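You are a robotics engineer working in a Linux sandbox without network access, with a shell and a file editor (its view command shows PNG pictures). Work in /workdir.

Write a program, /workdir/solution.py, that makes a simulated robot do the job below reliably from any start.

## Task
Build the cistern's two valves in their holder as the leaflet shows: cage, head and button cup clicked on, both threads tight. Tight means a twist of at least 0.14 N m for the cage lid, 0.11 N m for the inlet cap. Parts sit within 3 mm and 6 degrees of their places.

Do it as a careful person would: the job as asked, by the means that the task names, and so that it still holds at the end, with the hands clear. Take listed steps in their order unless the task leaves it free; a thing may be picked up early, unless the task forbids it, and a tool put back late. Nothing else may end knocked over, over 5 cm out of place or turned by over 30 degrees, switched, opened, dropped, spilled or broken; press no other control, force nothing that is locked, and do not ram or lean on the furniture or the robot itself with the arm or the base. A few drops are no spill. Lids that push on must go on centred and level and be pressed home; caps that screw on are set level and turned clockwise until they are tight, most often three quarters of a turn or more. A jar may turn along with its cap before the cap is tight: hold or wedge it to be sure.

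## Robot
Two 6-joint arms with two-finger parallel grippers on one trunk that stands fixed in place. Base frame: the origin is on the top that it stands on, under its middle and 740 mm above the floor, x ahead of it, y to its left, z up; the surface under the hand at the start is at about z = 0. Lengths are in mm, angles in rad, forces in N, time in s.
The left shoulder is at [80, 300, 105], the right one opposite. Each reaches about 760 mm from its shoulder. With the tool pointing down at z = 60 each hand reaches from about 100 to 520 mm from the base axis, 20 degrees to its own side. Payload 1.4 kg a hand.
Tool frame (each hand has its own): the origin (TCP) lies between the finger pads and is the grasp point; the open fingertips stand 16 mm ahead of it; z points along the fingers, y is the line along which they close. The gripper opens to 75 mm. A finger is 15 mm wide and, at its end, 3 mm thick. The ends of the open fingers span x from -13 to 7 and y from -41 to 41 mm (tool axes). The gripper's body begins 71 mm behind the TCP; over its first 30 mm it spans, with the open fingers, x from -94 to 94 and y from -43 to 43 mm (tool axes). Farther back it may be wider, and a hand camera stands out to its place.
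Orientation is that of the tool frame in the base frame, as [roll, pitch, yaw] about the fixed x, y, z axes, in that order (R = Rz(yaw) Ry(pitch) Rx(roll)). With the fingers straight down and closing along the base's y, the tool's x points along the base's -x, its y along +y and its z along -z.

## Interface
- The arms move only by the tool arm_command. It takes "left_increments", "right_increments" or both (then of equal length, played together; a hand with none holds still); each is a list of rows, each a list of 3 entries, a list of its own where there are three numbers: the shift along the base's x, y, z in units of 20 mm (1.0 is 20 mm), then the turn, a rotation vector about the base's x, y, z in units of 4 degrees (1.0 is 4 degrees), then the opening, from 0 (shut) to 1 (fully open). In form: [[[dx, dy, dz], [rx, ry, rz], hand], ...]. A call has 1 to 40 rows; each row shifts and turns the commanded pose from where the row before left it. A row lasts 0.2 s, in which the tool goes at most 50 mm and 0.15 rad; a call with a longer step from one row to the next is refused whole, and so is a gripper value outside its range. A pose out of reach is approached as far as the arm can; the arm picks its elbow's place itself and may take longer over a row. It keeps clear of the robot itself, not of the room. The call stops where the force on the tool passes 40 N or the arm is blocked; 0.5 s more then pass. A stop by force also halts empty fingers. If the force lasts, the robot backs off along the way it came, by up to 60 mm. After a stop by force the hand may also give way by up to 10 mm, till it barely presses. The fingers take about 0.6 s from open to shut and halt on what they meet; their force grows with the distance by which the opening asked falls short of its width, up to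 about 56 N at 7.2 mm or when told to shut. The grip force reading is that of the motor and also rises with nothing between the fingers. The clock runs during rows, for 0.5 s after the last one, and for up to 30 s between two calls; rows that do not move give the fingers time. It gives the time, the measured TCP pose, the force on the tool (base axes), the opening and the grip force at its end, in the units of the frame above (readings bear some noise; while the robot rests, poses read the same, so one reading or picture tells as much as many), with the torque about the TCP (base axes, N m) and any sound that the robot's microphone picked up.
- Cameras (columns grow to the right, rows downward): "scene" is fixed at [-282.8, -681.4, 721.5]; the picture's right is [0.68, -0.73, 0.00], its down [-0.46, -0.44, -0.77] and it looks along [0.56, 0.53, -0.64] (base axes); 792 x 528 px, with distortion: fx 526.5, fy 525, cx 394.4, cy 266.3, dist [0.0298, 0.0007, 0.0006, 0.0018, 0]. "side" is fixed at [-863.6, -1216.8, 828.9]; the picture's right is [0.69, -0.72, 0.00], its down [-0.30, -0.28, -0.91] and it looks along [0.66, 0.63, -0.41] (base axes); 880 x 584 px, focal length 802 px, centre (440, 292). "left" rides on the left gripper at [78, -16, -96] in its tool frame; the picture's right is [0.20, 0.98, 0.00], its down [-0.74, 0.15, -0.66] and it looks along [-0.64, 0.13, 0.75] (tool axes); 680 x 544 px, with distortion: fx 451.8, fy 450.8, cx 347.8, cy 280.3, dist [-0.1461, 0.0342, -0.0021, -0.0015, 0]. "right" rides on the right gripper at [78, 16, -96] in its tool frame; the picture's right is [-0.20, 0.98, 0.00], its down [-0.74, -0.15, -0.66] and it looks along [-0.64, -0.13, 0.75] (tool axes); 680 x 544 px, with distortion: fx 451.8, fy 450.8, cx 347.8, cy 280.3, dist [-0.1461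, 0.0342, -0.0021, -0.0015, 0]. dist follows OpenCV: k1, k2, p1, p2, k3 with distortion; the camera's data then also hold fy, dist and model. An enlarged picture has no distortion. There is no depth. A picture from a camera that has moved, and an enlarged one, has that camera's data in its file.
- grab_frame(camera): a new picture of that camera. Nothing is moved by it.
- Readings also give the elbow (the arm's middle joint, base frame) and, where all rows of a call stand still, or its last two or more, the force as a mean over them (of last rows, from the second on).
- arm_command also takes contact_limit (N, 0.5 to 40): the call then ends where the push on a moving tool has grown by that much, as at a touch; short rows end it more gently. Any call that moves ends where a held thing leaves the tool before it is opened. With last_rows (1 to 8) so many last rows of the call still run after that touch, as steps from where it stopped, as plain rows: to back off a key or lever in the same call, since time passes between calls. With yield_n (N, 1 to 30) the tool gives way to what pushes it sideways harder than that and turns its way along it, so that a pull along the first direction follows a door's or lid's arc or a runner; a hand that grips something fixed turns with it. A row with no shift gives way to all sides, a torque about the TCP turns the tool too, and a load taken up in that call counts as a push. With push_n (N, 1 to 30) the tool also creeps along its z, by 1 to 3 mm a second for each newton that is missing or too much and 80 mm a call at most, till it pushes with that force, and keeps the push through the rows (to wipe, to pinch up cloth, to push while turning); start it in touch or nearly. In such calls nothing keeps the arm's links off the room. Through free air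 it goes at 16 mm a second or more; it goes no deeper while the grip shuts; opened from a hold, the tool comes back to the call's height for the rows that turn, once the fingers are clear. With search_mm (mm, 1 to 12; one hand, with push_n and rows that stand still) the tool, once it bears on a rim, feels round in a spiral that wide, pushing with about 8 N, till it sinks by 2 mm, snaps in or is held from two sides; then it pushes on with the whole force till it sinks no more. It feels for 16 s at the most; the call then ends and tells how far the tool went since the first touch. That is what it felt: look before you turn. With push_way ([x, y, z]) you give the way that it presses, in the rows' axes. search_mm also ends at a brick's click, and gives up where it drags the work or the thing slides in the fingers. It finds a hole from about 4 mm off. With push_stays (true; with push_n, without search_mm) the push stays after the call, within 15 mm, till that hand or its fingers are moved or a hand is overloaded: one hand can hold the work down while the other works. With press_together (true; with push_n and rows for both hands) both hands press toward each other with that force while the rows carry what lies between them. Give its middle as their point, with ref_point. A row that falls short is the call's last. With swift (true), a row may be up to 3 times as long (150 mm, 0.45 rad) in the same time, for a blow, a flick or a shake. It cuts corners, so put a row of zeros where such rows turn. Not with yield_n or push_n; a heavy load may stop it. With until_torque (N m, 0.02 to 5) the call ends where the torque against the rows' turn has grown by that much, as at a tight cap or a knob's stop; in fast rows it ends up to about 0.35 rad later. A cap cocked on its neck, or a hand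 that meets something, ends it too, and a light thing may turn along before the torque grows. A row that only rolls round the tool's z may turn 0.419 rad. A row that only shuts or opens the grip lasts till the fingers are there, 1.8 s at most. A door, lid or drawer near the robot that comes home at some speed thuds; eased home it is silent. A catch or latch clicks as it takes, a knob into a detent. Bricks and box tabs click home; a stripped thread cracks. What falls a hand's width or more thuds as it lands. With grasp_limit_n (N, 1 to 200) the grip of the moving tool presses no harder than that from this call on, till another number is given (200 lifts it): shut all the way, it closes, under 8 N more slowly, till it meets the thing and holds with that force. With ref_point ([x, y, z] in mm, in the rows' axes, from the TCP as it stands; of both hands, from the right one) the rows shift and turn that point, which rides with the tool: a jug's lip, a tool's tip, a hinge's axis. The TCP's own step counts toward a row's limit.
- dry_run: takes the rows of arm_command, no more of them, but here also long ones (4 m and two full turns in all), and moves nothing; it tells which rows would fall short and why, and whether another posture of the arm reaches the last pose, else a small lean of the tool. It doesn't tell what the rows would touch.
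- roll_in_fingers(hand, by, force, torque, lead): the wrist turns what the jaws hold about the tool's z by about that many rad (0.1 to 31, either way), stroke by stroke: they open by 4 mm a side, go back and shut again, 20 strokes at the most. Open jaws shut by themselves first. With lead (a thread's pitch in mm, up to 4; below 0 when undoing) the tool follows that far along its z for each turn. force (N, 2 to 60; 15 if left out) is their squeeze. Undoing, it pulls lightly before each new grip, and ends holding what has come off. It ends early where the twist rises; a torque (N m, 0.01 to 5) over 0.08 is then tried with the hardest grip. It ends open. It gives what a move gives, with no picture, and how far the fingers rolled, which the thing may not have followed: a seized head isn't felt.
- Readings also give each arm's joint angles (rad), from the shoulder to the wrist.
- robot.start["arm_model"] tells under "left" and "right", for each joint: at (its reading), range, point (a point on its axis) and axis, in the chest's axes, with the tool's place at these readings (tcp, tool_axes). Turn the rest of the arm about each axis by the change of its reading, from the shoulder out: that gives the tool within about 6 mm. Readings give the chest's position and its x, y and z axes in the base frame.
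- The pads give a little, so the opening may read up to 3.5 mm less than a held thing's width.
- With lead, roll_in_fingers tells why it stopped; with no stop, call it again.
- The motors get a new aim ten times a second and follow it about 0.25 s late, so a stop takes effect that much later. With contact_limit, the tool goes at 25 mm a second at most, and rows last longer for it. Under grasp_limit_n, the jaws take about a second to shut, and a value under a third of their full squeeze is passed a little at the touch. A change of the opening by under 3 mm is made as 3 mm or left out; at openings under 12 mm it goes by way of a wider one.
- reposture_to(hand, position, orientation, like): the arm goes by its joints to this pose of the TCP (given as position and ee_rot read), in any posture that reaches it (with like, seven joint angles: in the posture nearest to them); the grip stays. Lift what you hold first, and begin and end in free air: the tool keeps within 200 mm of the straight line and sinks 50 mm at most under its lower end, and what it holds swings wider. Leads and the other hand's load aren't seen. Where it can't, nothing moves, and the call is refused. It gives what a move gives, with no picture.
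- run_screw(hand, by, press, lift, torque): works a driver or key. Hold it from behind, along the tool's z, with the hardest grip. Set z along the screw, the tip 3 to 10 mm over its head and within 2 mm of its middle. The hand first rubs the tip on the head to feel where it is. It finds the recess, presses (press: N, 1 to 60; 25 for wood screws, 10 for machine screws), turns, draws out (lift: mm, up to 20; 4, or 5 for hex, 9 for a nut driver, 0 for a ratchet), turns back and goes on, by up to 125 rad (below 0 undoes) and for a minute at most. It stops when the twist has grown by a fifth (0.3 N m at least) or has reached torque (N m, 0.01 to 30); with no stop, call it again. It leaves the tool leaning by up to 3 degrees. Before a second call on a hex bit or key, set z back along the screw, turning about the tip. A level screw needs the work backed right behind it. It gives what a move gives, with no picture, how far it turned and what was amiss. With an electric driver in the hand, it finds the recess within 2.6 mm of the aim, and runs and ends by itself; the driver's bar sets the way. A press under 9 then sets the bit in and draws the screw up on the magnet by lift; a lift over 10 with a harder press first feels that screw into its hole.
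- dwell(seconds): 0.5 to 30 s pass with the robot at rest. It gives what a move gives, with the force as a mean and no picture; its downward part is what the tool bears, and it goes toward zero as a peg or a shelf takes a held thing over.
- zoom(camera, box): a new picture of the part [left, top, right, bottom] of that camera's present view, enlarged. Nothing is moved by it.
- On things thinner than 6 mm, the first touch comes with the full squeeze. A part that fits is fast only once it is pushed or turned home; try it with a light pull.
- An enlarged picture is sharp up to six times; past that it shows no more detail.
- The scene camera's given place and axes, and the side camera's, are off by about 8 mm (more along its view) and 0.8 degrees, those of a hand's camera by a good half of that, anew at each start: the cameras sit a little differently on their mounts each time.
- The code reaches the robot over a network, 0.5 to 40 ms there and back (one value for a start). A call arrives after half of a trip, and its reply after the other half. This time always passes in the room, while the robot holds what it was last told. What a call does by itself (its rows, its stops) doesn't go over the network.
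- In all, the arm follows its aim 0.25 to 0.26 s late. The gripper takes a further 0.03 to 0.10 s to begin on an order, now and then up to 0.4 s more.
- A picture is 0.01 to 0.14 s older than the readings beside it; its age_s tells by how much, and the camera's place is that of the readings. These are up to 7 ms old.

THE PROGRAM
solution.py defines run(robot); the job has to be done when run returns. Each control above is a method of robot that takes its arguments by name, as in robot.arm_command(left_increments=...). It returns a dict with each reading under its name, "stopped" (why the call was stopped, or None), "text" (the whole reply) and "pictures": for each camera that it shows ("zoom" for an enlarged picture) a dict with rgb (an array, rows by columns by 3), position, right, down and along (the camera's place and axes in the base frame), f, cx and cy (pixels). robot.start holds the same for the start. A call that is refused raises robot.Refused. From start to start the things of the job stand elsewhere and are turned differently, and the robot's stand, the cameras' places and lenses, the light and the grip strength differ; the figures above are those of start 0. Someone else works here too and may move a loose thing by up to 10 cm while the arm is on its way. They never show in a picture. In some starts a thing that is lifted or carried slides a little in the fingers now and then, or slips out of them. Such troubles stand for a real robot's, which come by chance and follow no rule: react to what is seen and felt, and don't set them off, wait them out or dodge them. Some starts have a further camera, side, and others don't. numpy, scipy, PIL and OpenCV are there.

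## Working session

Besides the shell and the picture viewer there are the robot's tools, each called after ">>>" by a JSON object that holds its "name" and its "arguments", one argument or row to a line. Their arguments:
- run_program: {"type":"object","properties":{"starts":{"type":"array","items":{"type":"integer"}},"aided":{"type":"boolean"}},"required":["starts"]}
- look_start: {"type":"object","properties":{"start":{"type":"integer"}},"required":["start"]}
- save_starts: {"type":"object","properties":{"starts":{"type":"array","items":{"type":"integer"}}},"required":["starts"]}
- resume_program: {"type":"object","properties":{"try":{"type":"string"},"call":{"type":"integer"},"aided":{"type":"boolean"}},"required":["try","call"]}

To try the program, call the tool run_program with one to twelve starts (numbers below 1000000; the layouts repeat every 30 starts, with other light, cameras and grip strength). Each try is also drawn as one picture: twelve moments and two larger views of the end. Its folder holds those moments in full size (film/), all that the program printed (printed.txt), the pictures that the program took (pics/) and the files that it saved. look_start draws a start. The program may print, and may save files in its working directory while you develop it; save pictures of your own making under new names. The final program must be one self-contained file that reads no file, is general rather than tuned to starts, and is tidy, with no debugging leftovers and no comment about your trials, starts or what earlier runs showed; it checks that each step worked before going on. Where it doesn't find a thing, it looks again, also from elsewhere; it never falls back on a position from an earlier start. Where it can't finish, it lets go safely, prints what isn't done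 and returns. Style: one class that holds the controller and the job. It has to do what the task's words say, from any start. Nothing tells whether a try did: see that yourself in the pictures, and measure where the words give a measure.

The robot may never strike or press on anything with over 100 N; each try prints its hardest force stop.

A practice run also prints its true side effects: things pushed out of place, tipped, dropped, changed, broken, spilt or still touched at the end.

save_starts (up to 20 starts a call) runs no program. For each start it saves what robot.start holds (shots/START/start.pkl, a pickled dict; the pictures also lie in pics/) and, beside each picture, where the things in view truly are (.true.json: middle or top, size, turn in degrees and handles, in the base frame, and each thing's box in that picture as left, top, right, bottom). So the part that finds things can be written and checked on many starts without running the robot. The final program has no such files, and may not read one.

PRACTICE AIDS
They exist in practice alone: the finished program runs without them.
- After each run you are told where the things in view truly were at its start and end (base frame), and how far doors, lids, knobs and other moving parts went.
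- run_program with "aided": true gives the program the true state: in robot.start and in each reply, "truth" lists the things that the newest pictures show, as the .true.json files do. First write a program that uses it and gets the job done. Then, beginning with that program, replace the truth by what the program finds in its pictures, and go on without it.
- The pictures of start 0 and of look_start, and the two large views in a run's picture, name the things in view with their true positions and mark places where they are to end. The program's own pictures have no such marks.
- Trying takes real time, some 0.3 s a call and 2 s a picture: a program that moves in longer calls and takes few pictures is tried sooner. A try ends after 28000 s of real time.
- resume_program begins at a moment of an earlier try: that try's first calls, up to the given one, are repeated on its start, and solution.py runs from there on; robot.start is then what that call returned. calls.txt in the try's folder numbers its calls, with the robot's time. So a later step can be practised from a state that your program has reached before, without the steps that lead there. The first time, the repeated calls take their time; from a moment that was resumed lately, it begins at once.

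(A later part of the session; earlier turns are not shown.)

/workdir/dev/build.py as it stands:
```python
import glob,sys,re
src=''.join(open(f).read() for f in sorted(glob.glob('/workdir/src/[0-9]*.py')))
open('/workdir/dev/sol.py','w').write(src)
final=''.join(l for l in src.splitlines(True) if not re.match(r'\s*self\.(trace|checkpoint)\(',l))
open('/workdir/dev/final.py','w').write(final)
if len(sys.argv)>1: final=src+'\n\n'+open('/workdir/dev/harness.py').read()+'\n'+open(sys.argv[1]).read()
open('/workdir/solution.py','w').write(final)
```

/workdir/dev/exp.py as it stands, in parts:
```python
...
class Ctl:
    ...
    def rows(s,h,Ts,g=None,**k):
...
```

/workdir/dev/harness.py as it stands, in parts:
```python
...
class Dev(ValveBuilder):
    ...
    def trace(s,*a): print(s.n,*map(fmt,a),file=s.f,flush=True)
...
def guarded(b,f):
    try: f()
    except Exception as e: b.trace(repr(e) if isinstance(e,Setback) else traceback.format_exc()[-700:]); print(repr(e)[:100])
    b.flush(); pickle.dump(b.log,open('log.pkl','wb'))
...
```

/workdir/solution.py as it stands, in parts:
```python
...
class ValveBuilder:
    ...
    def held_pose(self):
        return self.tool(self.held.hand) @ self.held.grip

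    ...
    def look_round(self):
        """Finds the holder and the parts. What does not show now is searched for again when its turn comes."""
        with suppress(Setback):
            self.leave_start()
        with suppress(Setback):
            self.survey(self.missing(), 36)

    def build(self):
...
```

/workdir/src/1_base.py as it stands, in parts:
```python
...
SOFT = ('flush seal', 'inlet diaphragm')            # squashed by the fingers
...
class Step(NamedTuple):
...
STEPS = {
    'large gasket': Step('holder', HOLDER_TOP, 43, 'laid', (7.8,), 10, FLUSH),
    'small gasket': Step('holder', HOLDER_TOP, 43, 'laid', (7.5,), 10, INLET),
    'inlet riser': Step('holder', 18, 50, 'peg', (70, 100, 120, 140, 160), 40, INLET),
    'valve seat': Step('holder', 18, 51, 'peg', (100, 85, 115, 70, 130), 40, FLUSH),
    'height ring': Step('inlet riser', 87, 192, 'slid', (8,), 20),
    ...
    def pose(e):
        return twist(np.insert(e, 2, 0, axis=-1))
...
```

```bash
cd /workdir; sed -n 290,545p src/7_act.py
```

```text
    def turn_cap(self, way, most):
        """Turns the held cap in strokes by at most that angle, clockwise if the way is -1. Tells whether it got tight:
        whether the twist has risen over that of the free run by much more than is asked, or by well more for long."""
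        name, hand = self.held.name, self.held.hand
        place, spins = unspun(self.place_of(name), self.held_pose()), turn('z', way * np.arange(-20, 21) * .1)
        tools = place @ spins @ inverse(self.held.grip)
        room = pack(self.scenery() + solids_of(name, place))
        free = np.isfinite(self.strain(hand, shift(0, 0, 2) @ tools, self.held.width + RELEASE, room))
        last = 20 + min(np.cumprod(free[21:]).sum(), 16)
        first = max(20 - np.cumprod(free[19::-1]).sum(), last - 22)
        if last - first < 4:
            raise Setback('there is no room to turn it')
        self.make_way(hand, tools[[20, *range(first, last, 4), last]], place[:3, 3])
        now, twists, rise, tight = 20, self.twists.setdefault(name, []), np.zeros(1), False
        while most > 0 and not tight:
            if last - now < 2:
                self.regrip(tools[first:now][::-1])
                now = first
            stride, force = (2, 1) if rise[-1] > .05 else (4, 3 * (way < 0))
            stride = min(stride, last - now)
            self.bear_on(place, force, spins[now + 1:now + stride + 1], 1)
            now, most = now + stride, most - stride * .1
            if way < 0:
                twists.append(self.twist_on())
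                rise = np.array(twists) - (np.median(twists[:25]) if len(twists) > 8 else FREE_TWIST)
                tight = any(rise[-n:].sum() > n * times * TIGHT[name] for n, times in ((2, 1.7), (4, 1.3), (14, 1.05)))
        if abs(now - 20) > 1:
            self.regrip(tools[np.linspace(now, 20, abs(now - 20) + 1, dtype=int)[1:]])
        return tight

    def screw_on(self):
        """Screws the held cap tight. If it jams on the way it is cocked, and is screwed off again."""
        name = self.held.name
        self.checkpoint('thread ' + name)
        tight = self.turn_cap(-1, 25)
        self.trace('twists', name, len(self.twists[name]), np.median(self.twists[name][:25]), np.round(self.twists[name][-15:], 2).tolist())
        self.bear_on(unspun(self.place_of(name), self.held_pose()), 0)
        self.loosen_stack(name)
        self.measure_held(apply(self.place_of(name), shape(name).middle))
        if self.height_on(self.place_of(name)) > 3.2:
            self.turn_cap(1, 7)
            del self.twists[name]
            self.lift(0)
            raise Setback('the thread does not take')
        if tight:
            self.fastened.add(name)

    def fit_askew(self, views, name, place):
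        """For each view, the best fit of a part that may sit high, aside or tilted on its place."""
        step, model = STEPS[name], shape(name)
        x, y, z = np.mgrid[-12:12.1:3, -12:12.1:3, 0:step.rise + 9:3].reshape(3, -1)
        tilts = twist(np.vstack([circle(tilt, 0) * (1, 1, 0, 0, 0, 0) for tilt in (.1, .35, .65)]))
        middles = place @ shift(model.middle) @ shift(x, y, z)
        poses = (middles[:, None] @ tilts @ shift(-model.middle)).reshape(-1, 4, 4)
        score = sum(rank_poses(view, name, poses, matching(view, name)) for view in views)
        starts = poses[np.argsort(-score)[:24:4]]
        return [max(filter(None, (self.fit_afresh(view, name, start, 4, True) for start in starts)),
                    key=quality, default=None) for view in views]

    def locate(self, name):
        """Tells whether the part shows on its place or rod, and notes it there."""
        step, model = STEPS[name], shape(name)
        place = unspun(self.place_of(name), self.last_seen[name].pose)
        spot = apply(place, model.middle + (0, 0, (self.last_seen[name].pose - place)[2, 3] / 2))
        views = [self.watch(hand, spot if self.watching[hand] else None) for hand in HANDS]
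        heights = np.arange(3.5, step.rise + 3, 3.5)
        fits = [best_fit(lambda start: fit_shape(view, name, start, shift(apply(start, model.middle)), BUILT_IN,
                                                 self.obstacles()), view, place, (2.5,), heights) for view in views]
        self.trace('check', *[fit and quality(fit) for fit in fits])
        needed, sigma = TRACKED, BUILT_IN
        if not any(fit and quality(fit) >= needed for fit in fits):
            needed, sigma, fits = FOUND, LOOSE, self.fit_askew(views, name, place)
            self.trace('askew', *[fit and quality(fit) for fit in fits])
        best = max(filter(None, fits), key=lambda fit: quality(fit) * (.5 + fit.share), default=None)
        for view, fit in zip(views, fits):
            view.fits[name] = fit
        if not best or quality(best) < needed:
            return False
        self.known[name] = thing = self.add_thing(name, best.pose, sigma)
        del self.last_seen[name]
        for view, fit in zip(views, fits):
            if fit and quality(fit) >= TRACKED and norm(change(fit.pose, best.pose)[3:]) < 4:
                self.add_sighting(view, thing, fit)
        self.adjust(views[0])
        self.play[views[1].shot.hand] = views[1].shot.play
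        self.trace('  off', change(np.eye(4), unspun(inverse(self.place_of(name)) @ thing.pose, np.eye(4))))
        return True

    def check(self, name):
        """Locates the part on its place. It counts as built in only if it is right down and fast."""
        if not self.locate(name):
            return False
        off = change(np.eye(4), unspun(inverse(self.place_of(name)) @ self.known[name].pose, np.eye(4)))
        if off[5] + shape(name).radius * norm(off[:2]) > (2.6 if name in GASKETS else 3) or norm(off[3:5]) > 2.8:
            raise Setback('it is not right down')
        if STEPS[name].joint in ('click', 'thread') and name not in self.fastened:
            raise Setback('it is not fast')
        self.built.append(name)
        return True

    def is_over_place(self, thing):
        return norm((thing.pose - self.place_of(thing.name))[:2, 3]) < 20

    def expect_on_place(self, name):
        self.last_seen[name] = SimpleNamespace(name=name, pose=self.place_of(name))

    def find(self, name):
        """Looks for a part all over the table. If it was let go on its place, that is first checked from two new
        sides; if it is not there, it has fallen and may lie any way up."""
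        seen = self.last_seen.get(name)
        if seen and STEPS[name].on in self.known and self.is_over_place(seen):
            spot = apply(seen.pose, shape(name).middle)
            self.boldness, self.watching = self.boldness + 1, dict.fromkeys(HANDS)
            for hand in HANDS:
                self.make_way(other_hand(hand), [self.tool(other_hand(hand))], spot)
            if name in self.known and self.is_over_place(self.known[name]):
                self.last_seen[name] = self.known.pop(name)
            if name in self.known or self.check(name):
                return
            self.astray.add(name)
            self.suspect(spot, 150, 4)
        self.survey([name, 'holder'], 14)
        if name not in self.known:
            if name in self.astray and STEPS[name].on in self.known:
                self.expect_on_place(name)
            self.astray.add(name)
            self.decoys.clear()
            for other in PARTS:             # it may have been taken for another part
                if other in self.known and other not in self.built and self.known[other].quality < SURE + .05:
                    self.forget(other)
            raise Setback('it is nowhere to be seen')

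    # ------------------------------------------------------------ the job

    def leave_start(self):
        for hand in HANDS:
            self.observe(hand)
            x, y, z = self.read_pose(hand)[:3, 3]
            q = joints(hand, shift([x - 10, x - 40], y, [z + 35, z + 125]) @ leaning(0, [.2, .6]))
            self.send(hand, np.clip(q, JOINT_MIN + .06, JOINT_MAX - .06))

    def still_holds(self):
        """Checks that the held part is still between the fingers; if not, it is to be looked for under them."""
        held = self.held
        self.call('dwell', seconds=1)
        if not self.grips(held.hand, held.name, held.width):
            self.astray.add(held.name)
            self.suspect(self.held_pose()[:3, 3], 150, 4)
            self.suspect(held.origin[:3, 3], 100, 2)
            if norm((self.held_pose() - self.place_of(held.name))[:2, 3]) < 30:
                self.expect_on_place(held.name)
            self.held = None
        return self.held is not None

    def back_off(self):
        """Draws empty hands away from what they are close to."""
        for hand in HANDS:
            room, opening = self.room(hand), self.width(hand)
            if not self.load(hand) and self.gap(hand, self.posture(hand)[None], [opening], room)[0] < 12:
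                cost, way = self.way_out(hand, self.tool(hand), opening, room)
                self.glide(hand, *(way if np.isfinite(cost) else [shift(0, 0, 12) @ self.tool(hand)]), slack=np.inf)

    def set_aside(self):
        """Puts the held part down wherever its hold allows."""
        origin = self.held.origin
        for rest in self.free_rests(self.held.name, origin) + [origin]:
            try:
                self.plan_release(rest)
            except Setback:
                continue
            return self.put_down(rest)
        raise Setback('there is no place to put it down')

    def build_in(self, name):
        setbacks = self.boldness = self.leeway = 0
        for _ in range(2 * SETBACKS + 8):
            if name in self.built or setbacks > SETBACKS:
                break
            try:
                if setbacks:
                    self.back_off()
                if self.held and self.is_on(name, self.held_pose()):
                    self.release(self.check)
                elif self.held and self.still_holds():
                    self.lift(15)
                    if setbacks % 2:
                        self.insert()
                    else:
                        self.set_aside()
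                elif name not in self.known or 'holder' not in self.known:
                    self.find(name)
                elif self.is_perched(name):
                    self.start_seal(name)
                else:
                    plan = self.plan(name)
                    self.trace('plan', name, plan)
                    self.pick(name, plan)
                    if plan.rest is None:
                        self.insert()
                    else:
                        self.put_down(plan.rest)
            except Setback as setback:
                self.trace('SETBACK', name, setback)
                print(f'{name}: {setback}')
                setbacks, self.boldness = setbacks + 1, self.boldness + .3
        if name not in self.built:
            raise Setback(f'the {name} could not be built in')

    def withdraw(self):
        """Takes both hands up and back from the work."""
        self.back_off()
        around = [solid(self.known[name].pose, 0, 0, -100, 150, 110) for name in self.built]
        for hand in HANDS:
            pool = self.viewpoints[hand]
            home = np.add(ARM_BASE[hand], (200, 0, 350))
            cost = norm(pool.cameras[:, :3, 3] - home) + travel_distance(pool.q, self.posture(hand)) / 5
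            with suppress(Setback):
                self.take_post(hand, pool.q, cost, around)

    def empty_hand(self):
        """Lets go of a part that could not be built in, where it cannot fall."""
        held = self.held
        if held and not self.is_on(held.name, self.held_pose()):
            with suppress(Setback):
                return self.set_aside()
            down = shift(0, 0, [-20, -40, -60]) @ self.tool(held.hand)
            self.send(held.hand, self.posture_for(held.hand, down), contact_limit=6)

    def look_round(self):
        """Finds the holder and the parts. What does not show now is searched for again when its turn comes."""
        with suppress(Setback):
            self.leave_start()
        with suppress(Setback):
            self.survey(self.missing(), 36)

    def build(self):
        try:
            for name in STEPS:
                self.build_in(name)
        except Setback as setback:
            print(f'Stopped: {setback}. Not done:', ', '.join(name for name in STEPS if name not in self.built))
            self.trace('NOT DONE', setback)
            with suppress(Setback):
                self.empty_hand()
        with suppress(Setback):
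            if self.held:
                self.let_go(self.held.hand, min(self.held.width + RELEASE, FULL_OPENING))
        with suppress(Setback):
            self.withdraw()


def run(robot):
    builder = ValveBuilder(robot)
    builder.look_round()
    builder.build()
```

```bash
cd /workdir/dev; cat > e_drop.py <<'EOF'
BUDGET=2600
class Drop(Dev):
    "practice only: opens the fingers once per chosen part in the middle of a carry, to exercise the recovery"
    chosen=None; armed=False
    def travel(s,hand,goal,opening=None,extra=()):
        if s.chosen is None:
            r=np.random.default_rng(int(abs(s.known['holder'].pose[0,3]*1000))%100000 if 'holder' in s.known else 1)
            if 'holder' in s.known: s.chosen={n for n in STEPS if r.random()<(.8 if n in SOFT else .3)}; s.r=r; s.trace('DROPS',sorted(s.chosen))
        load=s.load(hand)
        s.armed=bool(load and s.chosen and load.name in s.chosen)
        try: return super().travel(hand,goal,opening,extra)
        finally: s.armed=False
    def call(s,control,**k):
        if s.armed and control=='arm_command':
            s.armed=False; hand=s.held.hand; key=hand+'_increments'; rows=k[key]; s.chosen.discard(s.held.name)
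            n=int(s.r.integers(1,max(2,int(len(rows)*.8))))
            z=[[0,0,0],[0,0,0]]
            part=list(rows[:n])[:30]+[z+[min((s.held.width+25)/75,1)]]*5+[z+[0]]*4
            r=super().call(control,**{key:part}); s.trace('SETBACK dropped',s.held.name,s.held_pose()[:3,3])
            r=dict(r); r['stopped']='the held thing left the tool'; return r
        return super().call(control,**k)
def run(robot):
    b=Drop(robot); guarded(b,lambda:(b.look_round(),b.build()))
EOF
python build.py e_drop.py; grep -n "def increments" -A12 ../src/1_base.py; python -c "import ast;ast.parse(open('/workdir/solution.py').read())"
```

```text
240:def increments(poses, openings):
241-    """The rows that take the tool through the poses."""
242-    return [[(step[3:] / 20).tolist(), (np.degrees(step[:3]) / 4).tolist(), float(opening / FULL_OPENING)]
243-            for step, opening in zip(change(poses[:-1], poses[1:]), np.broadcast_to(openings, len(poses) - 1))]
244-
245-
246-# ---------------------------------------------------------------- arm kinematics
247-
248-def other_hand(hand):
249-    return HANDS[1 - HANDS.index(hand)]
250-
251-
252-def links(hand, q):
```

>>> {"name": "run_program", "arguments": {
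  "starts": [216,224,227,230,233,214,237,210,212,219,221,235]
}}

```text
start 216: the program ran to its end; ended at 713 s after 507 calls; force stops 0; side effects: none; picture: runs/059_start216/film.png
truly, at the start (base frame, mm): large gasket middle [330.0, 480.0, 6.0], turned 112.0 degrees; valve seat middle [534.0, 245.0, 77.0], turned 81.0 degrees; flush seal middle [130.0, 218.0, 8.0], turned -158.0 degrees; lift tube middle [671.0, 151.0, 43.0], turned 159.0 degrees; flush float middle [410.0, 228.0, 18.0], turned 144.0 degrees; full flush ring middle [362.0, 301.0, 11.0], turned -142.0 degrees; half flush stud middle [241.0, 379.0, 16.0], turned 28.0 degrees; small gasket middle [311.0, 245.0, 5.0], turned 3.0 degrees; inlet riser middle [131.0, 1.0, 16.0], turned -130.0 degrees; height ring middle [292.0, 114.0, 7.0], turned 110.0 degrees; inlet float middle [469.0, -13.0, 24.0], turned 138.0 degrees; inlet diaphragm middle [396.0, -129.0, 14.0], turned -73.0 degrees; valve cage middle [825.0, 255.0, 28.0], turned -28.0 degrees; cage lid middle [631.0, 353.0, 14.0], turned -67.0 degrees; button cup middle [710.0, 421.0, 14.0], turned 80.0 degrees; inlet head middle [245.0, -254.0, 19.0], turned 57.0 degrees
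truly, at the end (base frame, mm): large gasket middle [448.0, 110.0, 46.0], turned 20.0 degrees; valve seat middle [449.0, 110.0, 95.0], turned 47.0 degrees; flush seal middle [404.0, 246.0, 12.0], turned -50.0 degrees; lift tube middle [671.0, 151.0, 43.0], turned 159.0 degrees; flush float middle [414.0, 211.0, 18.0], turned 144.0 degrees; full flush ring middle [364.0, 306.0, 11.0], turned -126.0 degrees; half flush stud middle [241.0, 379.0, 16.0], turned 28.0 degrees; small gasket middle [353.0, 14.0, 45.0], turned -55.0 degrees; inlet riser middle [353.0, 14.0, 114.0], turned 133.0 degrees; height ring middle [354.0, 14.0, 112.0], turned -54.0 degrees; inlet float middle [469.0, -13.0, 24.0], turned 138.0 degrees; inlet diaphragm middle [396.0, -129.0, 14.0], turned -73.0 degrees; valve cage middle [825.0, 255.0, 28.0], turned -28.0 degrees; cage lid middle [631.0, 353.0, 14.0], turned -67.0 degrees; button cup middle [710.0, 421.0, 14.0], turned 80.0 degrees; inlet head middle [245.0, -254.0, 19.0], turned 57.0 degrees
height ring: the held thing left the tool
flush seal: the held thing left the tool
flush seal: the fingers missed it
flush seal: the fingers missed it
flush seal: the fingers missed it
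flush seal: the fingers missed it
flush seal: the fingers missed it
flush seal: the fingers missed it
flush seal: the fingers missed it
flush seal: the fingers missed it
flush seal: the fingers missed it
flush seal: the fingers missed it
flush seal: the fingers missed it
flush seal: the fingers missed it
flush seal: the fingers missed it
flush seal: no hand can take it
flush seal: no hand can take it
flush seal: no hand can take it
Stopped: the flush seal could not be built in. Not done: flush seal, lift tube, inlet float, flush float, inlet head, valve cage, inlet diaphragm, inlet cap, cage lid, button cup, full flush ring, half flush stud

start 224: the program ran to its end; ended at 3223 s after 1634 calls; force stops 0; side effects: none; picture: runs/059_start224/film.png
truly, at the start (base frame, mm): large gasket middle [548.0, -14.0, 6.0], turned -39.0 degrees; valve seat middle [481.0, -241.0, 77.0], turned 93.0 degrees; flush seal middle [267.0, -328.0, 8.0], turned -52.0 degrees; lift tube middle [281.0, -184.0, 43.0], turned 0.0 degrees; flush float middle [359.0, 27.0, 18.0], turned 92.0 degrees; full flush ring middle [194.0, 8.0, 11.0], turned 152.0 degrees; half flush stud middle [511.0, -147.0, 16.0], turned -84.0 degrees; small gasket middle [143.0, -385.0, 5.0], turned -35.0 degrees; inlet riser middle [289.0, -485.0, 16.0], turned 28.0 degrees; height ring middle [104.0, -453.0, 7.0], turned -130.0 degrees; inlet float middle [108.0, -620.0, 24.0], turned -3.0 degrees; inlet diaphragm middle [456.0, -619.0, 14.0], turned 41.0 degrees; valve cage middle [375.0, 183.0, 28.0], turned 80.0 degrees; cage lid middle [201.0, -169.0, 14.0], turned -13.0 degrees; button cup middle [170.0, -267.0, 14.0], turned -139.0 degrees; inlet head middle [267.0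, -256.0, 19.0], turned -13.0 degrees
truly, at the end (base frame, mm): large gasket middle [389.0, -255.0, 46.0], turned 5.0 degrees; valve seat middle [390.0, -255.0, 95.0], turned -89.0 degrees; flush seal middle [390.0, -254.0, 77.0], turned -104.0 degrees; lift tube middle [390.0, -255.0, 128.0], turned 163.0 degrees; flush float middle [391.0, -256.0, 107.0], turned -33.0 degrees; full flush ring middle [194.0, 8.0, 11.0], turned 152.0 degrees; half flush stud middle [511.0, -147.0, 16.0], turned -84.0 degrees; small gasket middle [389.0, -390.0, 45.0], turned 132.0 degrees; inlet riser middle [390.0, -390.0, 114.0], turned 87.0 degrees; height ring middle [390.0, -390.0, 112.0], turned 30.0 degrees; inlet float middle [390.0, -389.0, 143.0], turned 29.0 degrees; inlet diaphragm middle [391.0, -390.0, 232.0], turned -107.0 degrees; valve cage middle [390.0, -255.0, 119.0], turned 127.0 degrees; cage lid middle [482.0, 242.0, 18.0], turned -155.0 degrees; button cup middle [170.0, -267.0, 14.0], turned -139.0 degrees; inlet head middle [390.0, -390.0, 211.0], turned -171.0 degrees
valve seat: the held thing left the tool
height ring: the arm cannot get there
height ring: the held thing left the tool
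flush seal: the held thing left the tool
lift tube: the held thing left the tool
inlet float: the held thing left the tool
inlet diaphragm: the held thing left the tool
inlet diaphragm: no hand can take it
inlet diaphragm: it is no longer where it was
inlet diaphragm: it is no longer where it was
inlet cap: the held thing left the tool
cage lid: the held thing left the tool
cage lid: it does not look as expected
cage lid: it is nowhere to be seen
cage lid: it is nowhere to be seen
cage lid: it is nowhere to be seen
cage lid: it is nowhere to be seen
cage lid: it is nowhere to be seen
cage lid: it is nowhere to be seen
cage lid: it is nowhere to be seen
cage lid: it is nowhere to be seen
cage lid: it is nowhere to be seen
cage lid: it is nowhere to be seen
cage lid: it is nowhere to be seen
cage lid: it is nowhere to be seen
cage lid: it is nowhere to be seen
cage lid: it is nowhere to be seen
cage lid: it is nowhere to be seen
Stopped: the cage lid could not be built in. Not done: cage lid, button cup, full flush ring, half flush stud

start 227: the program ran to its end; ended at 635 s after 414 calls; force stops 0; side effects: none; picture: runs/059_start227/film.png
truly, at the start (base frame, mm): large gasket middle [309.0, 146.0, 6.0], turned 163.0 degrees; valve seat middle [251.0, -29.0, 77.0], turned 99.0 degrees; flush seal middle [503.0, -177.0, 8.0], turned 105.0 degrees; lift tube middle [132.0, 215.0, 43.0], turned -93.0 degrees; flush float middle [259.0, -104.0, 18.0], turned -97.0 degrees; full flush ring middle [387.0, 264.0, 11.0], turned -125.0 degrees; half flush stud middle [377.0, 359.0, 16.0], turned 112.0 degrees; small gasket middle [510.0, -19.0, 5.0], turned -124.0 degrees; inlet riser middle [369.0, -536.0, 16.0], turned 78.0 degrees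; height ring middle [500.0, -255.0, 7.0], turned 69.0 degrees; inlet float middle [290.0, -309.0, 24.0], turned -145.0 degrees; inlet diaphragm middle [173.0, -86.0, 14.0], turned 140.0 degrees; valve cage middle [502.0, 215.0, 28.0], turned 89.0 degrees; cage lid middle [278.0, 336.0, 14.0], turned -170.0 degrees; button cup middle [157.0, 297.0, 14.0], turned -23.0 degrees; inlet head middle [175.0, -199.0, 19.0], turned -180.0 degrees
truly, at the end (base frame, mm): large gasket middle [389.0, -55.0, 46.0], turned -167.0 degrees; valve seat middle [390.0, -55.0, 95.0], turned 90.0 degrees; flush seal middle [482.0, -116.0, 12.0], turned -61.0 degrees; lift tube middle [132.0, 215.0, 43.0], turned -93.0 degrees; flush float middle [259.0, -104.0, 18.0], turned -97.0 degrees; full flush ring middle [387.0, 264.0, 11.0], turned -125.0 degrees; half flush stud middle [377.0, 359.0, 16.0], turned 112.0 degrees; small gasket middle [390.0, -190.0, 45.0], turned -130.0 degrees; inlet riser middle [389.0, -190.0, 114.0], turned -2.0 degrees; height ring middle [390.0, -190.0, 112.0], turned 59.0 degrees; inlet float middle [290.0, -309.0, 24.0], turned -145.0 degrees; inlet diaphragm middle [173.0, -86.0, 14.0], turned 140.0 degrees; valve cage middle [502.0, 215.0, 28.0], turned 89.0 degrees; cage lid middle [278.0, 336.0, 14.0], turned -170.0 degrees; button cup middle [157.0, 297.0, 14.0], turned -23.0 degrees; inlet head middle [175.0, -199.0, 19.0], turned -180.0 degrees
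large gasket: the held thing left the tool
inlet riser: the held thing left the tool
height ring: the held thing left the tool
flush seal: the held thing left the tool
flush seal: the fingers missed it
flush seal: no hand can take it
flush seal: no hand can take it
flush seal: no hand can take it
flush seal: no hand can take it
flush seal: no hand can take it
flush seal: no hand can take it
flush seal: no hand can take it
flush seal: no hand can take it
flush seal: no hand can take it
flush seal: no hand can take it
flush seal: no hand can take it
flush seal: no hand can take it
flush seal: no hand can take it
flush seal: the hand does not get there
flush seal: no hand can take it
Stopped: the flush seal could not be built in. Not done: flush seal, lift tube, inlet float, flush float, inlet head, valve cage, inlet diaphragm, inlet cap, cage lid, button cup, full flush ring, half flush stud

start 230: the program ran to its end; ended at 820 s after 547 calls; force stops 0; side effects: none; picture: runs/059_start230/film.png
truly, at the start (base frame, mm): large gasket middle [262.0, 344.0, 6.0], turned -26.0 degrees; valve seat middle [370.0, 532.0, 28.0], turned -17.0 degrees; flush seal middle [288.0, 136.0, 8.0], turned -48.0 degrees; lift tube middle [436.0, 733.0, 43.0], turned 121.0 degrees; flush float middle [446.0, 627.0, 18.0], turned 106.0 degrees; full flush ring middle [232.0, 748.0, 11.0], turned -149.0 degrees; half flush stud middle [242.0, 561.0, 16.0], turned -26.0 degrees; small gasket middle [499.0, 331.0, 5.0], turned 25.0 degrees; inlet riser middle [130.0, -25.0, 16.0], turned 170.0 degrees; height ring middle [142.0, 240.0, 7.0], turned 65.0 degrees; inlet float middle [243.0, 15.0, 24.0], turned 125.0 degrees; inlet diaphragm middle [281.0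, 210.0, 14.0], turned -109.0 degrees; valve cage middle [331.0, 693.0, 28.0], turned 142.0 degrees; cage lid middle [309.0, 562.0, 14.0], turned -71.0 degrees; button cup middle [199.0, 481.0, 14.0], turned 138.0 degrees; inlet head middle [463.0, -55.0, 19.0], turned 124.0 degrees
truly, at the end (base frame, mm): large gasket middle [390.0, 345.0, 46.0], turned 45.0 degrees; valve seat middle [389.0, 345.0, 95.0], turned -91.0 degrees; flush seal middle [523.0, -328.0, 12.0], turned 68.0 degrees; lift tube middle [436.0, 733.0, 43.0], turned 121.0 degrees; flush float middle [446.0, 627.0, 18.0], turned 106.0 degrees; full flush ring middle [232.0, 748.0, 11.0], turned -149.0 degrees; half flush stud middle [242.0, 561.0, 16.0], turned -26.0 degrees; small gasket middle [389.0, 210.0, 45.0], turned -9.0 degrees; inlet riser middle [389.0, 209.0, 114.0], turned -178.0 degrees; height ring middle [389.0, 209.0, 112.0], turned 107.0 degrees; inlet float middle [243.0, 15.0, 24.0], turned 125.0 degrees; inlet diaphragm middle [281.0, 210.0, 14.0], turned -109.0 degrees; valve cage middle [331.0, 693.0, 28.0], turned 142.0 degrees; cage lid middle [309.0, 562.0, 14.0], turned -71.0 degrees; button cup middle [199.0, 481.0, 14.0], turned 138.0 degrees; inlet head middle [463.0, -55.0, 19.0], turned 124.0 degrees
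height ring: the arm cannot get there
flush seal: the held thing left the tool
flush seal: the fingers missed it
flush seal: the fingers missed it
flush seal: the fingers missed it
flush seal: the fingers missed it
flush seal: it is no longer where it was
flush seal: the fingers missed it
flush seal: the fingers missed it
flush seal: the fingers missed it
flush seal: the fingers missed it
flush seal: the fingers missed it
flush seal: the fingers missed it
flush seal: the fingers missed it
flush seal: the fingers missed it
flush seal: the fingers missed it
flush seal: the fingers missed it
flush seal: the fingers missed it
Stopped: the flush seal could not be built in. Not done: flush seal, lift tube, inlet float, flush float, inlet head, valve cage, inlet diaphragm, inlet cap, cage lid, button cup, full flush ring, half flush stud

start 233: the program ran to its end; ended at 1331 s after 1021 calls; force stops 0; side effects: none; picture: runs/059_start233/film.png
truly, at the start (base frame, mm): large gasket middle [81.0, -163.0, 6.0], turned -98.0 degrees; valve seat middle [311.0, 132.0, 77.0], turned 18.0 degrees; flush seal middle [236.0, -278.0, 8.0], turned 81.0 degrees; lift tube middle [229.0, 43.0, 43.0], turned -110.0 degrees; flush float middle [430.0, 233.0, 18.0], turned -125.0 degrees; full flush ring middle [389.0, 150.0, 11.0], turned 18.0 degrees; half flush stud middle [332.0, 213.0, 16.0], turned 144.0 degrees; small gasket middle [342.0, -556.0, 5.0], turned 90.0 degrees; inlet riser middle [415.0, -422.0, 30.0], turned -57.0 degrees; height ring middle [237.0, -404.0, 7.0], turned -117.0 degrees; inlet float middle [129.0, -467.0, 24.0], turned 62.0 degrees; inlet diaphragm middle [152.0, -280.0, 14.0], turned 32.0 degrees; valve cage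 middle [496.0, 120.0, 28.0], turned -114.0 degrees; cage lid middle [142.0, 49.0, 14.0], turned 115.0 degrees; button cup middle [224.0, -112.0, 14.0], turned -14.0 degrees; inlet head middle [286.0, -492.0, 19.0], turned 47.0 degrees
truly, at the end (base frame, mm): large gasket middle [340.0, -105.0, 46.0], turned -38.0 degrees; valve seat middle [340.0, -106.0, 95.0], turned 0.0 degrees; flush seal middle [340.0, -107.0, 77.0], turned 106.0 degrees; lift tube middle [340.0, -107.0, 128.0], turned -68.0 degrees; flush float middle [341.0, -107.0, 107.0], turned -127.0 degrees; full flush ring middle [342.0, -108.0, 210.0], turned 24.0 degrees; half flush stud middle [342.0, -108.0, 214.0], turned -160.0 degrees; small gasket middle [340.0, -240.0, 45.0], turned 144.0 degrees; inlet riser middle [340.0, -240.0, 114.0], turned -3.0 degrees; height ring middle [340.0, -240.0, 112.0], turned -19.0 degrees; inlet float middle [340.0, -240.0, 143.0], turned 102.0 degrees; inlet diaphragm middle [339.0, -240.0, 232.0], turned -138.0 degrees; valve cage middle [340.0, -107.0, 120.0], turned 38.0 degrees; cage lid middle [341.0, -108.0, 182.0], turned 50.0 degrees; button cup middle [341.0, -108.0, 197.0], turned 29.0 degrees; inlet head middle [340.0, -240.0, 211.0], turned -64.0 degrees
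valve seat: the held thing left the tool
valve seat: it does not look as expected
valve cage: the held thing left the tool
button cup: the held thing left the tool
half flush stud: the held thing left the tool
half flush stud: the place is out of reach

start 214: the program ran to its end; ended at 1592 s after 1227 calls; force stops 0; side effects: none; picture: runs/059_start214/film.png
truly, at the start (base frame, mm): large gasket middle [212.0, 576.0, 6.0], turned 11.0 degrees; valve seat middle [540.0, 519.0, 77.0], turned 18.0 degrees; flush seal middle [247.0, 148.0, 8.0], turned 154.0 degrees; lift tube middle [477.0, 267.0, 43.0], turned 103.0 degrees; flush float middle [103.0, 453.0, 18.0], turned -133.0 degrees; full flush ring middle [295.0, 689.0, 11.0], turned -129.0 degrees; half flush stud middle [58.0, 595.0, 16.0], turned 113.0 degrees; small gasket middle [200.0, 355.0, 5.0], turned -61.0 degrees; inlet riser middle [262.0, 289.0, 16.0], turned 27.0 degrees; height ring middle [168.0, 167.0, 7.0], turned 31.0 degrees; inlet float middle [386.0, -22.0, 24.0], turned 98.0 degrees; inlet diaphragm middle [178.0, 82.0, 14.0], turned -26.0 degrees; valve cage middle [355.0, 589.0, 28.0], turned 162.0 degrees; cage lid middle [577.0, 698.0, 14.0], turned -132.0 degrees; button cup middle [260.0, 441.0, 14.0], turned 35.0 degrees; inlet head middle [283.0, 50.0, 19.0], turned -54.0 degrees
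truly, at the end (base frame, mm): large gasket middle [390.0, 344.0, 46.0], turned -69.0 degrees; valve seat middle [390.0, 345.0, 95.0], turned -2.0 degrees; flush seal middle [391.0, 345.0, 77.0], turned 161.0 degrees; lift tube middle [391.0, 345.0, 128.0], turned 73.0 degrees; flush float middle [391.0, 345.0, 107.0], turned -66.0 degrees; full flush ring middle [391.0, 345.0, 209.0], turned -129.0 degrees; half flush stud middle [391.0, 344.0, 214.0], turned -140.0 degrees; small gasket middle [390.0, 210.0, 45.0], turned 102.0 degrees; inlet riser middle [390.0, 210.0, 114.0], turned -93.0 degrees; height ring middle [390.0, 210.0, 112.0], turned 86.0 degrees; inlet float middle [391.0, 210.0, 143.0], turned 106.0 degrees; inlet diaphragm middle [390.0, 210.0, 232.0], turned -86.0 degrees; valve cage middle [390.0, 345.0, 119.0], turned 137.0 degrees; cage lid middle [390.0, 345.0, 181.0], turned -128.0 degrees; button cup middle [390.0, 345.0, 197.0], turned -67.0 degrees; inlet head middle [390.0, 210.0, 211.0], turned -174.0 degrees
small gasket: the held thing left the tool
small gasket: it is no longer where it was
inlet riser: it does not look as expected
inlet riser: the held thing left the tool
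lift tube: the held thing left the tool
inlet float: it does not look as expected
inlet head: the held thing left the tool
valve cage: it is no longer where it was
valve cage: it is no longer where it was
valve cage: it is no longer where it was
inlet diaphragm: the held thing left the tool
inlet cap: it is not fast
cage lid: it is not right down
full flush ring: the held thing left the tool
half flush stud: the held thing left the tool

start 237: the program ran to its end; ended at 986 s after 640 calls; force stops 0; side effects: none; picture: runs/059_start237/film.png
truly, at the start (base frame, mm): large gasket middle [261.0, -317.0, 6.0], turned 171.0 degrees; valve seat middle [512.0, -10.0, 77.0], turned -177.0 degrees; flush seal middle [188.0, -394.0, 8.0], turned 8.0 degrees; lift tube middle [263.0, -409.0, 43.0], turned -160.0 degrees; flush float middle [189.0, 76.0, 18.0], turned 175.0 degrees; full flush ring middle [100.0, -99.0, 11.0], turned -73.0 degrees; half flush stud middle [259.0, 79.0, 16.0], turned -87.0 degrees; small gasket middle [152.0, -250.0, 5.0], turned 102.0 degrees; inlet riser middle [436.0, -470.0, 16.0], turned -78.0 degrees; height ring middle [100.0, -482.0, 7.0], turned 116.0 degrees; inlet float middle [336.0, -561.0, 24.0], turned -78.0 degrees; inlet diaphragm middle [215.0, -645.0, 14.0], turned -36.0 degrees; valve cage middle [481.0, -200.0, 28.0], turned 91.0 degrees; cage lid middle [312.0, -43.0, 14.0], turned 0.0 degrees; button cup middle [339.0, -129.0, 14.0], turned 79.0 degrees; inlet head middle [240.0, -239.0, 19.0], turned -101.0 degrees
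truly, at the end (base frame, mm): large gasket middle [389.0, -255.0, 46.0], turned -177.0 degrees; valve seat middle [389.0, -255.0, 95.0], turned 180.0 degrees; flush seal middle [227.0, -385.0, 8.0], turned -171.0 degrees; lift tube middle [263.0, -409.0, 43.0], turned -160.0 degrees; flush float middle [189.0, 76.0, 18.0], turned 175.0 degrees; full flush ring middle [100.0, -99.0, 11.0], turned -73.0 degrees; half flush stud middle [259.0, 79.0, 16.0], turned -87.0 degrees; small gasket middle [390.0, -390.0, 45.0], turned 168.0 degrees; inlet riser middle [390.0, -390.0, 114.0], turned -87.0 degrees; height ring middle [390.0, -390.0, 112.0], turned 115.0 degrees; inlet float middle [336.0, -561.0, 24.0], turned -78.0 degrees; inlet diaphragm middle [215.0, -645.0, 14.0], turned -36.0 degrees; valve cage middle [527.0, -196.0, 28.0], turned 8.0 degrees; cage lid middle [312.0, -43.0, 14.0], turned 0.0 degrees; button cup middle [339.0, -129.0, 14.0], turned 79.0 degrees; inlet head middle [240.0, -239.0, 19.0], turned -101.0 degrees
large gasket: the held thing left the tool
inlet riser: it cannot be set down with this hold
inlet riser: it cannot be set down with this hold
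inlet riser: the held thing left the tool
inlet riser: it is not right down
inlet riser: it is not right down
inlet riser: it does not look as expected
height ring: the held thing left the tool
flush seal: the held thing left the tool
flush seal: the fingers missed it
flush seal: the fingers missed it
flush seal: the fingers missed it
flush seal: the arm cannot get there
flush seal: the fingers missed it
flush seal: the fingers missed it
flush seal: the fingers missed it
flush seal: the fingers missed it
flush seal: the fingers missed it
flush seal: the fingers missed it
flush seal: stopped in row 31 (right hand): the arm was blocked (arm near the robot's body); the commanded pose is now the measured one
flush seal: there is no free path
flush seal: the fingers missed it
flush seal: the fingers missed it
flush seal: the fingers missed it
flush seal: the fingers missed it
Stopped: the flush seal could not be built in. Not done: flush seal, lift tube, inlet float, flush float, inlet head, valve cage, inlet diaphragm, inlet cap, cage lid, button cup, full flush ring, half flush stud

start 210: the program ran to its end; ended at 933 s after 694 calls; force stops 0; side effects: none; picture: runs/059_start210/film.png
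truly, at the start (base frame, mm): large gasket middle [198.0, -135.0, 6.0], turned -62.0 degrees; valve seat middle [247.0, 14.0, 77.0], turned 14.0 degrees; flush seal middle [334.0, 36.0, 8.0], turned -93.0 degrees; lift tube middle [415.0, 126.0, 43.0], turned 67.0 degrees; flush float middle [440.0, 231.0, 18.0], turned -125.0 degrees; full flush ring middle [247.0, 126.0, 11.0], turned -36.0 degrees; half flush stud middle [319.0, 87.0, 16.0], turned 14.0 degrees; small gasket middle [467.0, -45.0, 5.0], turned 133.0 degrees; inlet riser middle [446.0, -315.0, 16.0], turned 94.0 degrees; height ring middle [278.0, -131.0, 7.0], turned 122.0 degrees; inlet float middle [281.0, -268.0, 24.0], turned -86.0 degrees; inlet diaphragm middle [326.0, -367.0, 14.0], turned 156.0 degrees; valve cage middle [550.0, 87.0, 60.0], turned -113.0 degrees; cage lid middle [147.0, 3.0, 14.0], turned -155.0 degrees; button cup middle [182.0, 286.0, 14.0], turned 56.0 degrees; inlet head middle [468.0, -180.0, 19.0], turned 122.0 degrees
truly, at the end (base frame, mm): large gasket middle [389.0, -104.0, 46.0], turned -27.0 degrees; valve seat middle [389.0, -104.0, 95.0], turned 0.0 degrees; flush seal middle [242.0, 9.0, 12.0], turned -19.0 degrees; lift tube middle [415.0, 126.0, 43.0], turned 67.0 degrees; flush float middle [440.0, 231.0, 18.0], turned -125.0 degrees; full flush ring middle [203.0, 111.0, 11.0], turned -58.0 degrees; half flush stud middle [258.0, 131.0, 16.0], turned 0.0 degrees; small gasket middle [390.0, -241.0, 45.0], turned -31.0 degrees; inlet riser middle [390.0, -241.0, 114.0], turned -88.0 degrees; height ring middle [389.0, -240.0, 112.0], turned 162.0 degrees; inlet float middle [281.0, -268.0, 24.0], turned -86.0 degrees; inlet diaphragm middle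 [326.0, -367.0, 14.0], turned 156.0 degrees; valve cage middle [550.0, 87.0, 60.0], turned -113.0 degrees; cage lid middle [147.0, 3.0, 14.0], turned -155.0 degrees; button cup middle [182.0, 286.0, 14.0], turned 56.0 degrees; inlet head middle [468.0, -180.0, 19.0], turned 122.0 degrees
small gasket: the held thing left the tool
small gasket: the fingers missed it
inlet riser: the held thing left the tool
valve seat: the held thing left the tool
valve seat: it does not go on
valve seat: it does not look as expected
flush seal: the held thing left the tool
flush seal: the fingers missed it
flush seal: the fingers missed it
flush seal: the fingers missed it
flush seal: the fingers missed it
flush seal: the fingers missed it
flush seal: the fingers missed it
flush seal: the fingers missed it
flush seal: the fingers missed it
flush seal: the fingers missed it
flush seal: the fingers missed it
flush seal: the fingers missed it
flush seal: the fingers missed it
flush seal: the fingers missed it
flush seal: the fingers missed it
flush seal: the fingers missed it
flush seal: the fingers missed it
Stopped: the flush seal could not be built in. Not done: flush seal, lift tube, inlet float, flush float, inlet head, valve cage, inlet diaphragm, inlet cap, cage lid, button cup, full flush ring, half flush stud

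start 212: the program ran to its end; ended at 2018 s after 1116 calls; force stops 0; side effects: cv head on the floor; picture: runs/059_start212/film.png
truly, at the start (base frame, mm): large gasket middle [473.0, -204.0, 6.0], turned 21.0 degrees; valve seat middle [297.0, -98.0, 77.0], turned 107.0 degrees; flush seal middle [265.0, -181.0, 8.0], turned -28.0 degrees; lift tube middle [293.0, -250.0, 43.0], turned 54.0 degrees; flush float middle [224.0, 10.0, 18.0], turned 22.0 degrees; full flush ring middle [339.0, -20.0, 11.0], turned -91.0 degrees; half flush stud middle [455.0, 156.0, 16.0], turned 121.0 degrees; small gasket middle [95.0, -104.0, 5.0], turned 24.0 degrees; inlet riser middle [230.0, -478.0, 16.0], turned 55.0 degrees; height ring middle [487.0, -284.0, 7.0], turned 32.0 degrees; inlet float middle [187.0, -298.0, 24.0], turned 152.0 degrees; inlet diaphragm middle [269.0, -586.0, 14.0], turned 3.0 degrees; valve cage middle [454.0, 17.0, 28.0], turned 173.0 degrees; cage lid middle [125.0, 57.0, 14.0], turned 142.0 degrees; button cup middle [143.0, -185.0, 14.0], turned 97.0 degrees; inlet head middle [70.0, -508.0, 19.0], turned 70.0 degrees
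truly, at the end (base frame, mm): large gasket middle [390.0, -256.0, 46.0], turned 12.0 degrees; valve seat middle [390.0, -255.0, 95.0], turned 90.0 degrees; flush seal middle [389.0, -255.0, 77.0], turned -18.0 degrees; lift tube middle [389.0, -256.0, 128.0], turned -141.0 degrees; flush float middle [389.0, -256.0, 107.0], turned -14.0 degrees; full flush ring middle [339.0, -20.0, 11.0], turned -91.0 degrees; half flush stud middle [455.0, 156.0, 16.0], turned 121.0 degrees; small gasket middle [390.0, -390.0, 45.0], turned -52.0 degrees; inlet riser middle [390.0, -390.0, 114.0], turned 93.0 degrees; height ring middle [390.0, -390.0, 112.0], turned 1.0 degrees; inlet float middle [390.0, -389.0, 143.0], turned -177.0 degrees; inlet diaphragm middle [269.0, -586.0, 14.0], turned 3.0 degrees; valve cage middle [454.0, 17.0, 28.0], turned 173.0 degrees; cage lid middle [125.0, 57.0, 14.0], turned 142.0 degrees; button cup middle [136.0, -182.0, 14.0], turned 98.0 degrees; inlet head middle [285.0, -620.0, -718.0], turned -170.0 degrees
small gasket: no hand can take it
small gasket: no hand can take it
small gasket: it does not look as expected
small gasket: it is nowhere to be seen
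small gasket: the held thing left the tool
inlet riser: stopped in row 4 (right hand): the held thing left the tool; the commanded pose is now the measured one
inlet riser: the held thing left the tool
flush seal: the held thing left the tool
lift tube: the held thing left the tool
lift tube: no hand can take it
inlet head: the held thing left the tool
inlet head: it is nowhere to be seen
inlet head: it is nowhere to be seen
inlet head: it is nowhere to be seen
inlet head: it is nowhere to be seen
inlet head: it is nowhere to be seen
inlet head: it is nowhere to be seen
inlet head: it is nowhere to be seen
inlet head: no hand can take it
inlet head: it is nowhere to be seen
inlet head: it is nowhere to be seen
inlet head: it is nowhere to be seen
inlet head: no hand can take it
inlet head: it is nowhere to be seen
inlet head: it is nowhere to be seen
inlet head: it is nowhere to be seen
inlet head: it is nowhere to be seen
Stopped: the inlet head could not be built in. Not done: inlet head, valve cage, inlet diaphragm, inlet cap, cage lid, button cup, full flush ring, half flush stud

start 219: the program ran to its end; ended at 1608 s after 1019 calls; force stops 0; side effects: none; picture: runs/059_start219/film.png
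truly, at the start (base frame, mm): large gasket middle [238.0, -203.0, 6.0], turned -87.0 degrees; valve seat middle [551.0, 190.0, 77.0], turned 101.0 degrees; flush seal middle [307.0, -411.0, 8.0], turned -20.0 degrees; lift tube middle [268.0, 222.0, 43.0], turned -99.0 degrees; flush float middle [123.0, -111.0, 18.0], turned -103.0 degrees; full flush ring middle [298.0, 5.0, 11.0], turned -111.0 degrees; half flush stud middle [285.0, -55.0, 16.0], turned 39.0 degrees; small gasket middle [205.0, 8.0, 5.0], turned 92.0 degrees; inlet riser middle [241.0, -380.0, 96.0], turned 171.0 degrees; height ring middle [513.0, -488.0, 7.0], turned 35.0 degrees; inlet float middle [226.0, -458.0, 24.0], turned 163.0 degrees; inlet diaphragm middle [448.0, -626.0, 14.0], turned 166.0 degrees; valve cage middle [314.0, 119.0, 28.0], turned -165.0 degrees; cage lid middle [148.0, 124.0, 14.0], turned -84.0 degrees; button cup middle [360.0, 216.0, 14.0], turned -173.0 degrees; inlet head middle [149.0, -193.0, 19.0], turned 89.0 degrees
truly, at the end (base frame, mm): large gasket middle [390.0, -155.0, 46.0], turned -150.0 degrees; valve seat middle [390.0, -155.0, 95.0], turned 0.0 degrees; flush seal middle [390.0, -155.0, 77.0], turned 15.0 degrees; lift tube middle [389.0, -155.0, 128.0], turned -146.0 degrees; flush float middle [389.0, -155.0, 107.0], turned -48.0 degrees; full flush ring middle [298.0, 5.0, 11.0], turned -111.0 degrees; half flush stud middle [286.0, -53.0, 16.0], turned 39.0 degrees; small gasket middle [390.0, -290.0, 45.0], turned -53.0 degrees; inlet riser middle [390.0, -290.0, 114.0], turned -89.0 degrees; height ring middle [389.0, -290.0, 112.0], turned 36.0 degrees; inlet float middle [389.0, -290.0, 143.0], turned 151.0 degrees; inlet diaphragm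 middle [465.0, -265.0, 10.0], turned -123.0 degrees; valve cage middle [390.0, -155.0, 119.0], turned 147.0 degrees; cage lid middle [148.0, 124.0, 14.0], turned -84.0 degrees; button cup middle [360.0, 216.0, 14.0], turned -173.0 degrees; inlet head middle [389.0, -290.0, 211.0], turned 16.0 degrees
valve seat: the held thing left the tool
flush seal: the held thing left the tool
flush float: the held thing left the tool
inlet diaphragm: the held thing left the tool
inlet diaphragm: no hand can take it
inlet diaphragm: it is nowhere to be seen
inlet diaphragm: no hand can take it
inlet diaphragm: it is nowhere to be seen
inlet diaphragm: it is nowhere to be seen
inlet diaphragm: no hand can take it
inlet diaphragm: no hand can take it
inlet diaphragm: no hand can take it
inlet diaphragm: it is nowhere to be seen
inlet diaphragm: it is nowhere to be seen
inlet diaphragm: it is nowhere to be seen
inlet diaphragm: no hand can take it
inlet diaphragm: no hand can take it
inlet diaphragm: no hand can take it
inlet diaphragm: it is nowhere to be seen
inlet diaphragm: no hand can take it
Stopped: the inlet diaphragm could not be built in. Not done: inlet diaphragm, inlet cap, cage lid, button cup, full flush ring, half flush stud

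start 221: the program ran to its end; ended at 749 s after 527 calls; force stops 0; side effects: none; picture: runs/059_start221/film.png
truly, at the start (base frame, mm): large gasket middle [152.0, -218.0, 6.0], turned 173.0 degrees; valve seat middle [194.0, -42.0, 77.0], turned -107.0 degrees; flush seal middle [298.0, 52.0, 8.0], turned -84.0 degrees; lift tube middle [160.0, -119.0, 43.0], turned 67.0 degrees; flush float middle [269.0, -124.0, 18.0], turned -81.0 degrees; full flush ring middle [378.0, 186.0, 11.0], turned -66.0 degrees; half flush stud middle [576.0, 56.0, 16.0], turned -1.0 degrees; small gasket middle [380.0, -601.0, 5.0], turned 47.0 degrees; inlet riser middle [189.0, -455.0, 16.0], turned -106.0 degrees; height ring middle [260.0, -386.0, 7.0], turned 0.0 degrees; inlet float middle [482.0, -338.0, 24.0], turned -51.0 degrees; inlet diaphragm middle [179.0, -323.0, 14.0], turned 121.0 degrees; valve cage middle [481.0, 96.0, 28.0], turned -171.0 degrees; cage lid middle [308.0, 270.0, 14.0], turned -173.0 degrees; button cup middle [139.0, 99.0, 14.0], turned 168.0 degrees; inlet head middle [505.0, -536.0, 19.0], turned -14.0 degrees
truly, at the end (base frame, mm): large gasket middle [391.0, -156.0, 46.0], turned -158.0 degrees; valve seat middle [390.0, -155.0, 95.0], turned -178.0 degrees; flush seal middle [294.0, -92.0, 12.0], turned -76.0 degrees; lift tube middle [160.0, -119.0, 43.0], turned 67.0 degrees; flush float middle [263.0, -127.0, 18.0], turned -77.0 degrees; full flush ring middle [378.0, 186.0, 11.0], turned -66.0 degrees; half flush stud middle [576.0, 56.0, 16.0], turned -1.0 degrees; small gasket middle [390.0, -291.0, 45.0], turned 137.0 degrees; inlet riser middle [390.0, -290.0, 114.0], turned 92.0 degrees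; height ring middle [390.0, -290.0, 112.0], turned -7.0 degrees; inlet float middle [482.0, -338.0, 24.0], turned -51.0 degrees; inlet diaphragm middle [179.0, -323.0, 14.0], turned 121.0 degrees; valve cage middle [481.0, 96.0, 28.0], turned -171.0 degrees; cage lid middle [308.0, 270.0, 14.0], turned -173.0 degrees; button cup middle [139.0, 99.0, 14.0], turned 168.0 degrees; inlet head middle [505.0, -536.0, 19.0], turned -14.0 degrees
valve seat: it does not go on
flush seal: the held thing left the tool
flush seal: the fingers missed it
flush seal: the fingers missed it
flush seal: the fingers missed it
flush seal: the fingers missed it
flush seal: the fingers missed it
flush seal: the fingers missed it
flush seal: the fingers missed it
flush seal: the fingers missed it
flush seal: the fingers missed it
flush seal: the fingers missed it
flush seal: the fingers missed it
flush seal: no hand can take it
flush seal: the fingers missed it
flush seal: the fingers missed it
flush seal: it is no longer where it was
flush seal: the fingers missed it
Stopped: the flush seal could not be built in. Not done: flush seal, lift tube, inlet float, flush float, inlet head, valve cage, inlet diaphragm, inlet cap, cage lid, button cup, full flush ring, half flush stud

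start 235: the program ran to its end; ended at 1674 s after 1189 calls; force stops 0; side effects: none; picture: runs/059_start235/film.png
truly, at the start (base frame, mm): large gasket middle [290.0, -88.0, 6.0], turned -152.0 degrees; valve seat middle [316.0, 131.0, 77.0], turned -62.0 degrees; flush seal middle [211.0, 13.0, 8.0], turned 157.0 degrees; lift tube middle [275.0, -201.0, 43.0], turned 7.0 degrees; full flush ring middle [238.0, 151.0, 11.0], turned -177.0 degrees; half flush stud middle [239.0, 234.0, 16.0], turned -36.0 degrees; small gasket middle [181.0, -459.0, 5.0], turned -44.0 degrees; inlet riser middle [296.0, -532.0, 25.0], turned 146.0 degrees; height ring middle [286.0, -535.0, 7.0], turned 73.0 degrees; inlet float middle [546.0, -506.0, 24.0], turned -135.0 degrees; inlet diaphragm middle [261.0, -266.0, 14.0], turned 160.0 degrees; valve cage middle [117.0, 106.0, 28.0], turned -67.0 degrees; cage lid middle [511.0, 6.0, 14.0], turned 25.0 degrees; button cup middle [315.0, 17.0, 14.0], turned 158.0 degrees; inlet head middle [514.0, -207.0, 19.0], turned -120.0 degrees; inlet cap middle [187.0, -581.0, 15.0], turned 166.0 degrees
truly, at the end (base frame, mm): large gasket middle [390.0, -155.0, 46.0], turned -132.0 degrees; valve seat middle [390.0, -155.0, 95.0], turned -91.0 degrees; flush seal middle [390.0, -156.0, 77.0], turned -13.0 degrees; lift tube middle [390.0, -155.0, 128.0], turned 24.0 degrees; flush float middle [390.0, -154.0, 107.0], turned -14.0 degrees; full flush ring middle [389.0, -155.0, 209.0], turned -60.0 degrees; half flush stud middle [390.0, -156.0, 214.0], turned -139.0 degrees; small gasket middle [390.0, -290.0, 45.0], turned 40.0 degrees; inlet riser middle [390.0, -290.0, 114.0], turned -3.0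 degrees; height ring middle [390.0, -290.0, 112.0], turned 168.0 degrees; inlet float middle [390.0, -291.0, 143.0], turned -67.0 degrees; inlet diaphragm middle [390.0, -290.0, 232.0], turned -105.0 degrees; valve cage middle [390.0, -155.0, 119.0], turned 146.0 degrees; cage lid middle [390.0, -155.0, 181.0], turned 100.0 degrees; button cup middle [390.0, -155.0, 197.0], turned 101.0 degrees; inlet head middle [390.0, -290.0, 211.0], turned 57.0 degrees
small gasket: the held thing left the tool
inlet riser: the held thing left the tool
valve seat: the held thing left the tool
flush seal: the held thing left the tool
flush seal: no hand can take it
flush seal: it is nowhere to be seen
flush seal: no hand can take it
flush seal: the fingers missed it
flush seal: the fingers missed it
flush seal: the fingers missed it
inlet diaphragm: the held thing left the tool
full flush ring: the held thing left the tool
half flush stud: the held thing left the tool
half flush stud: the place is out of reach
half flush stud: the arm cannot get there
half flush stud: the place is out of reach
```

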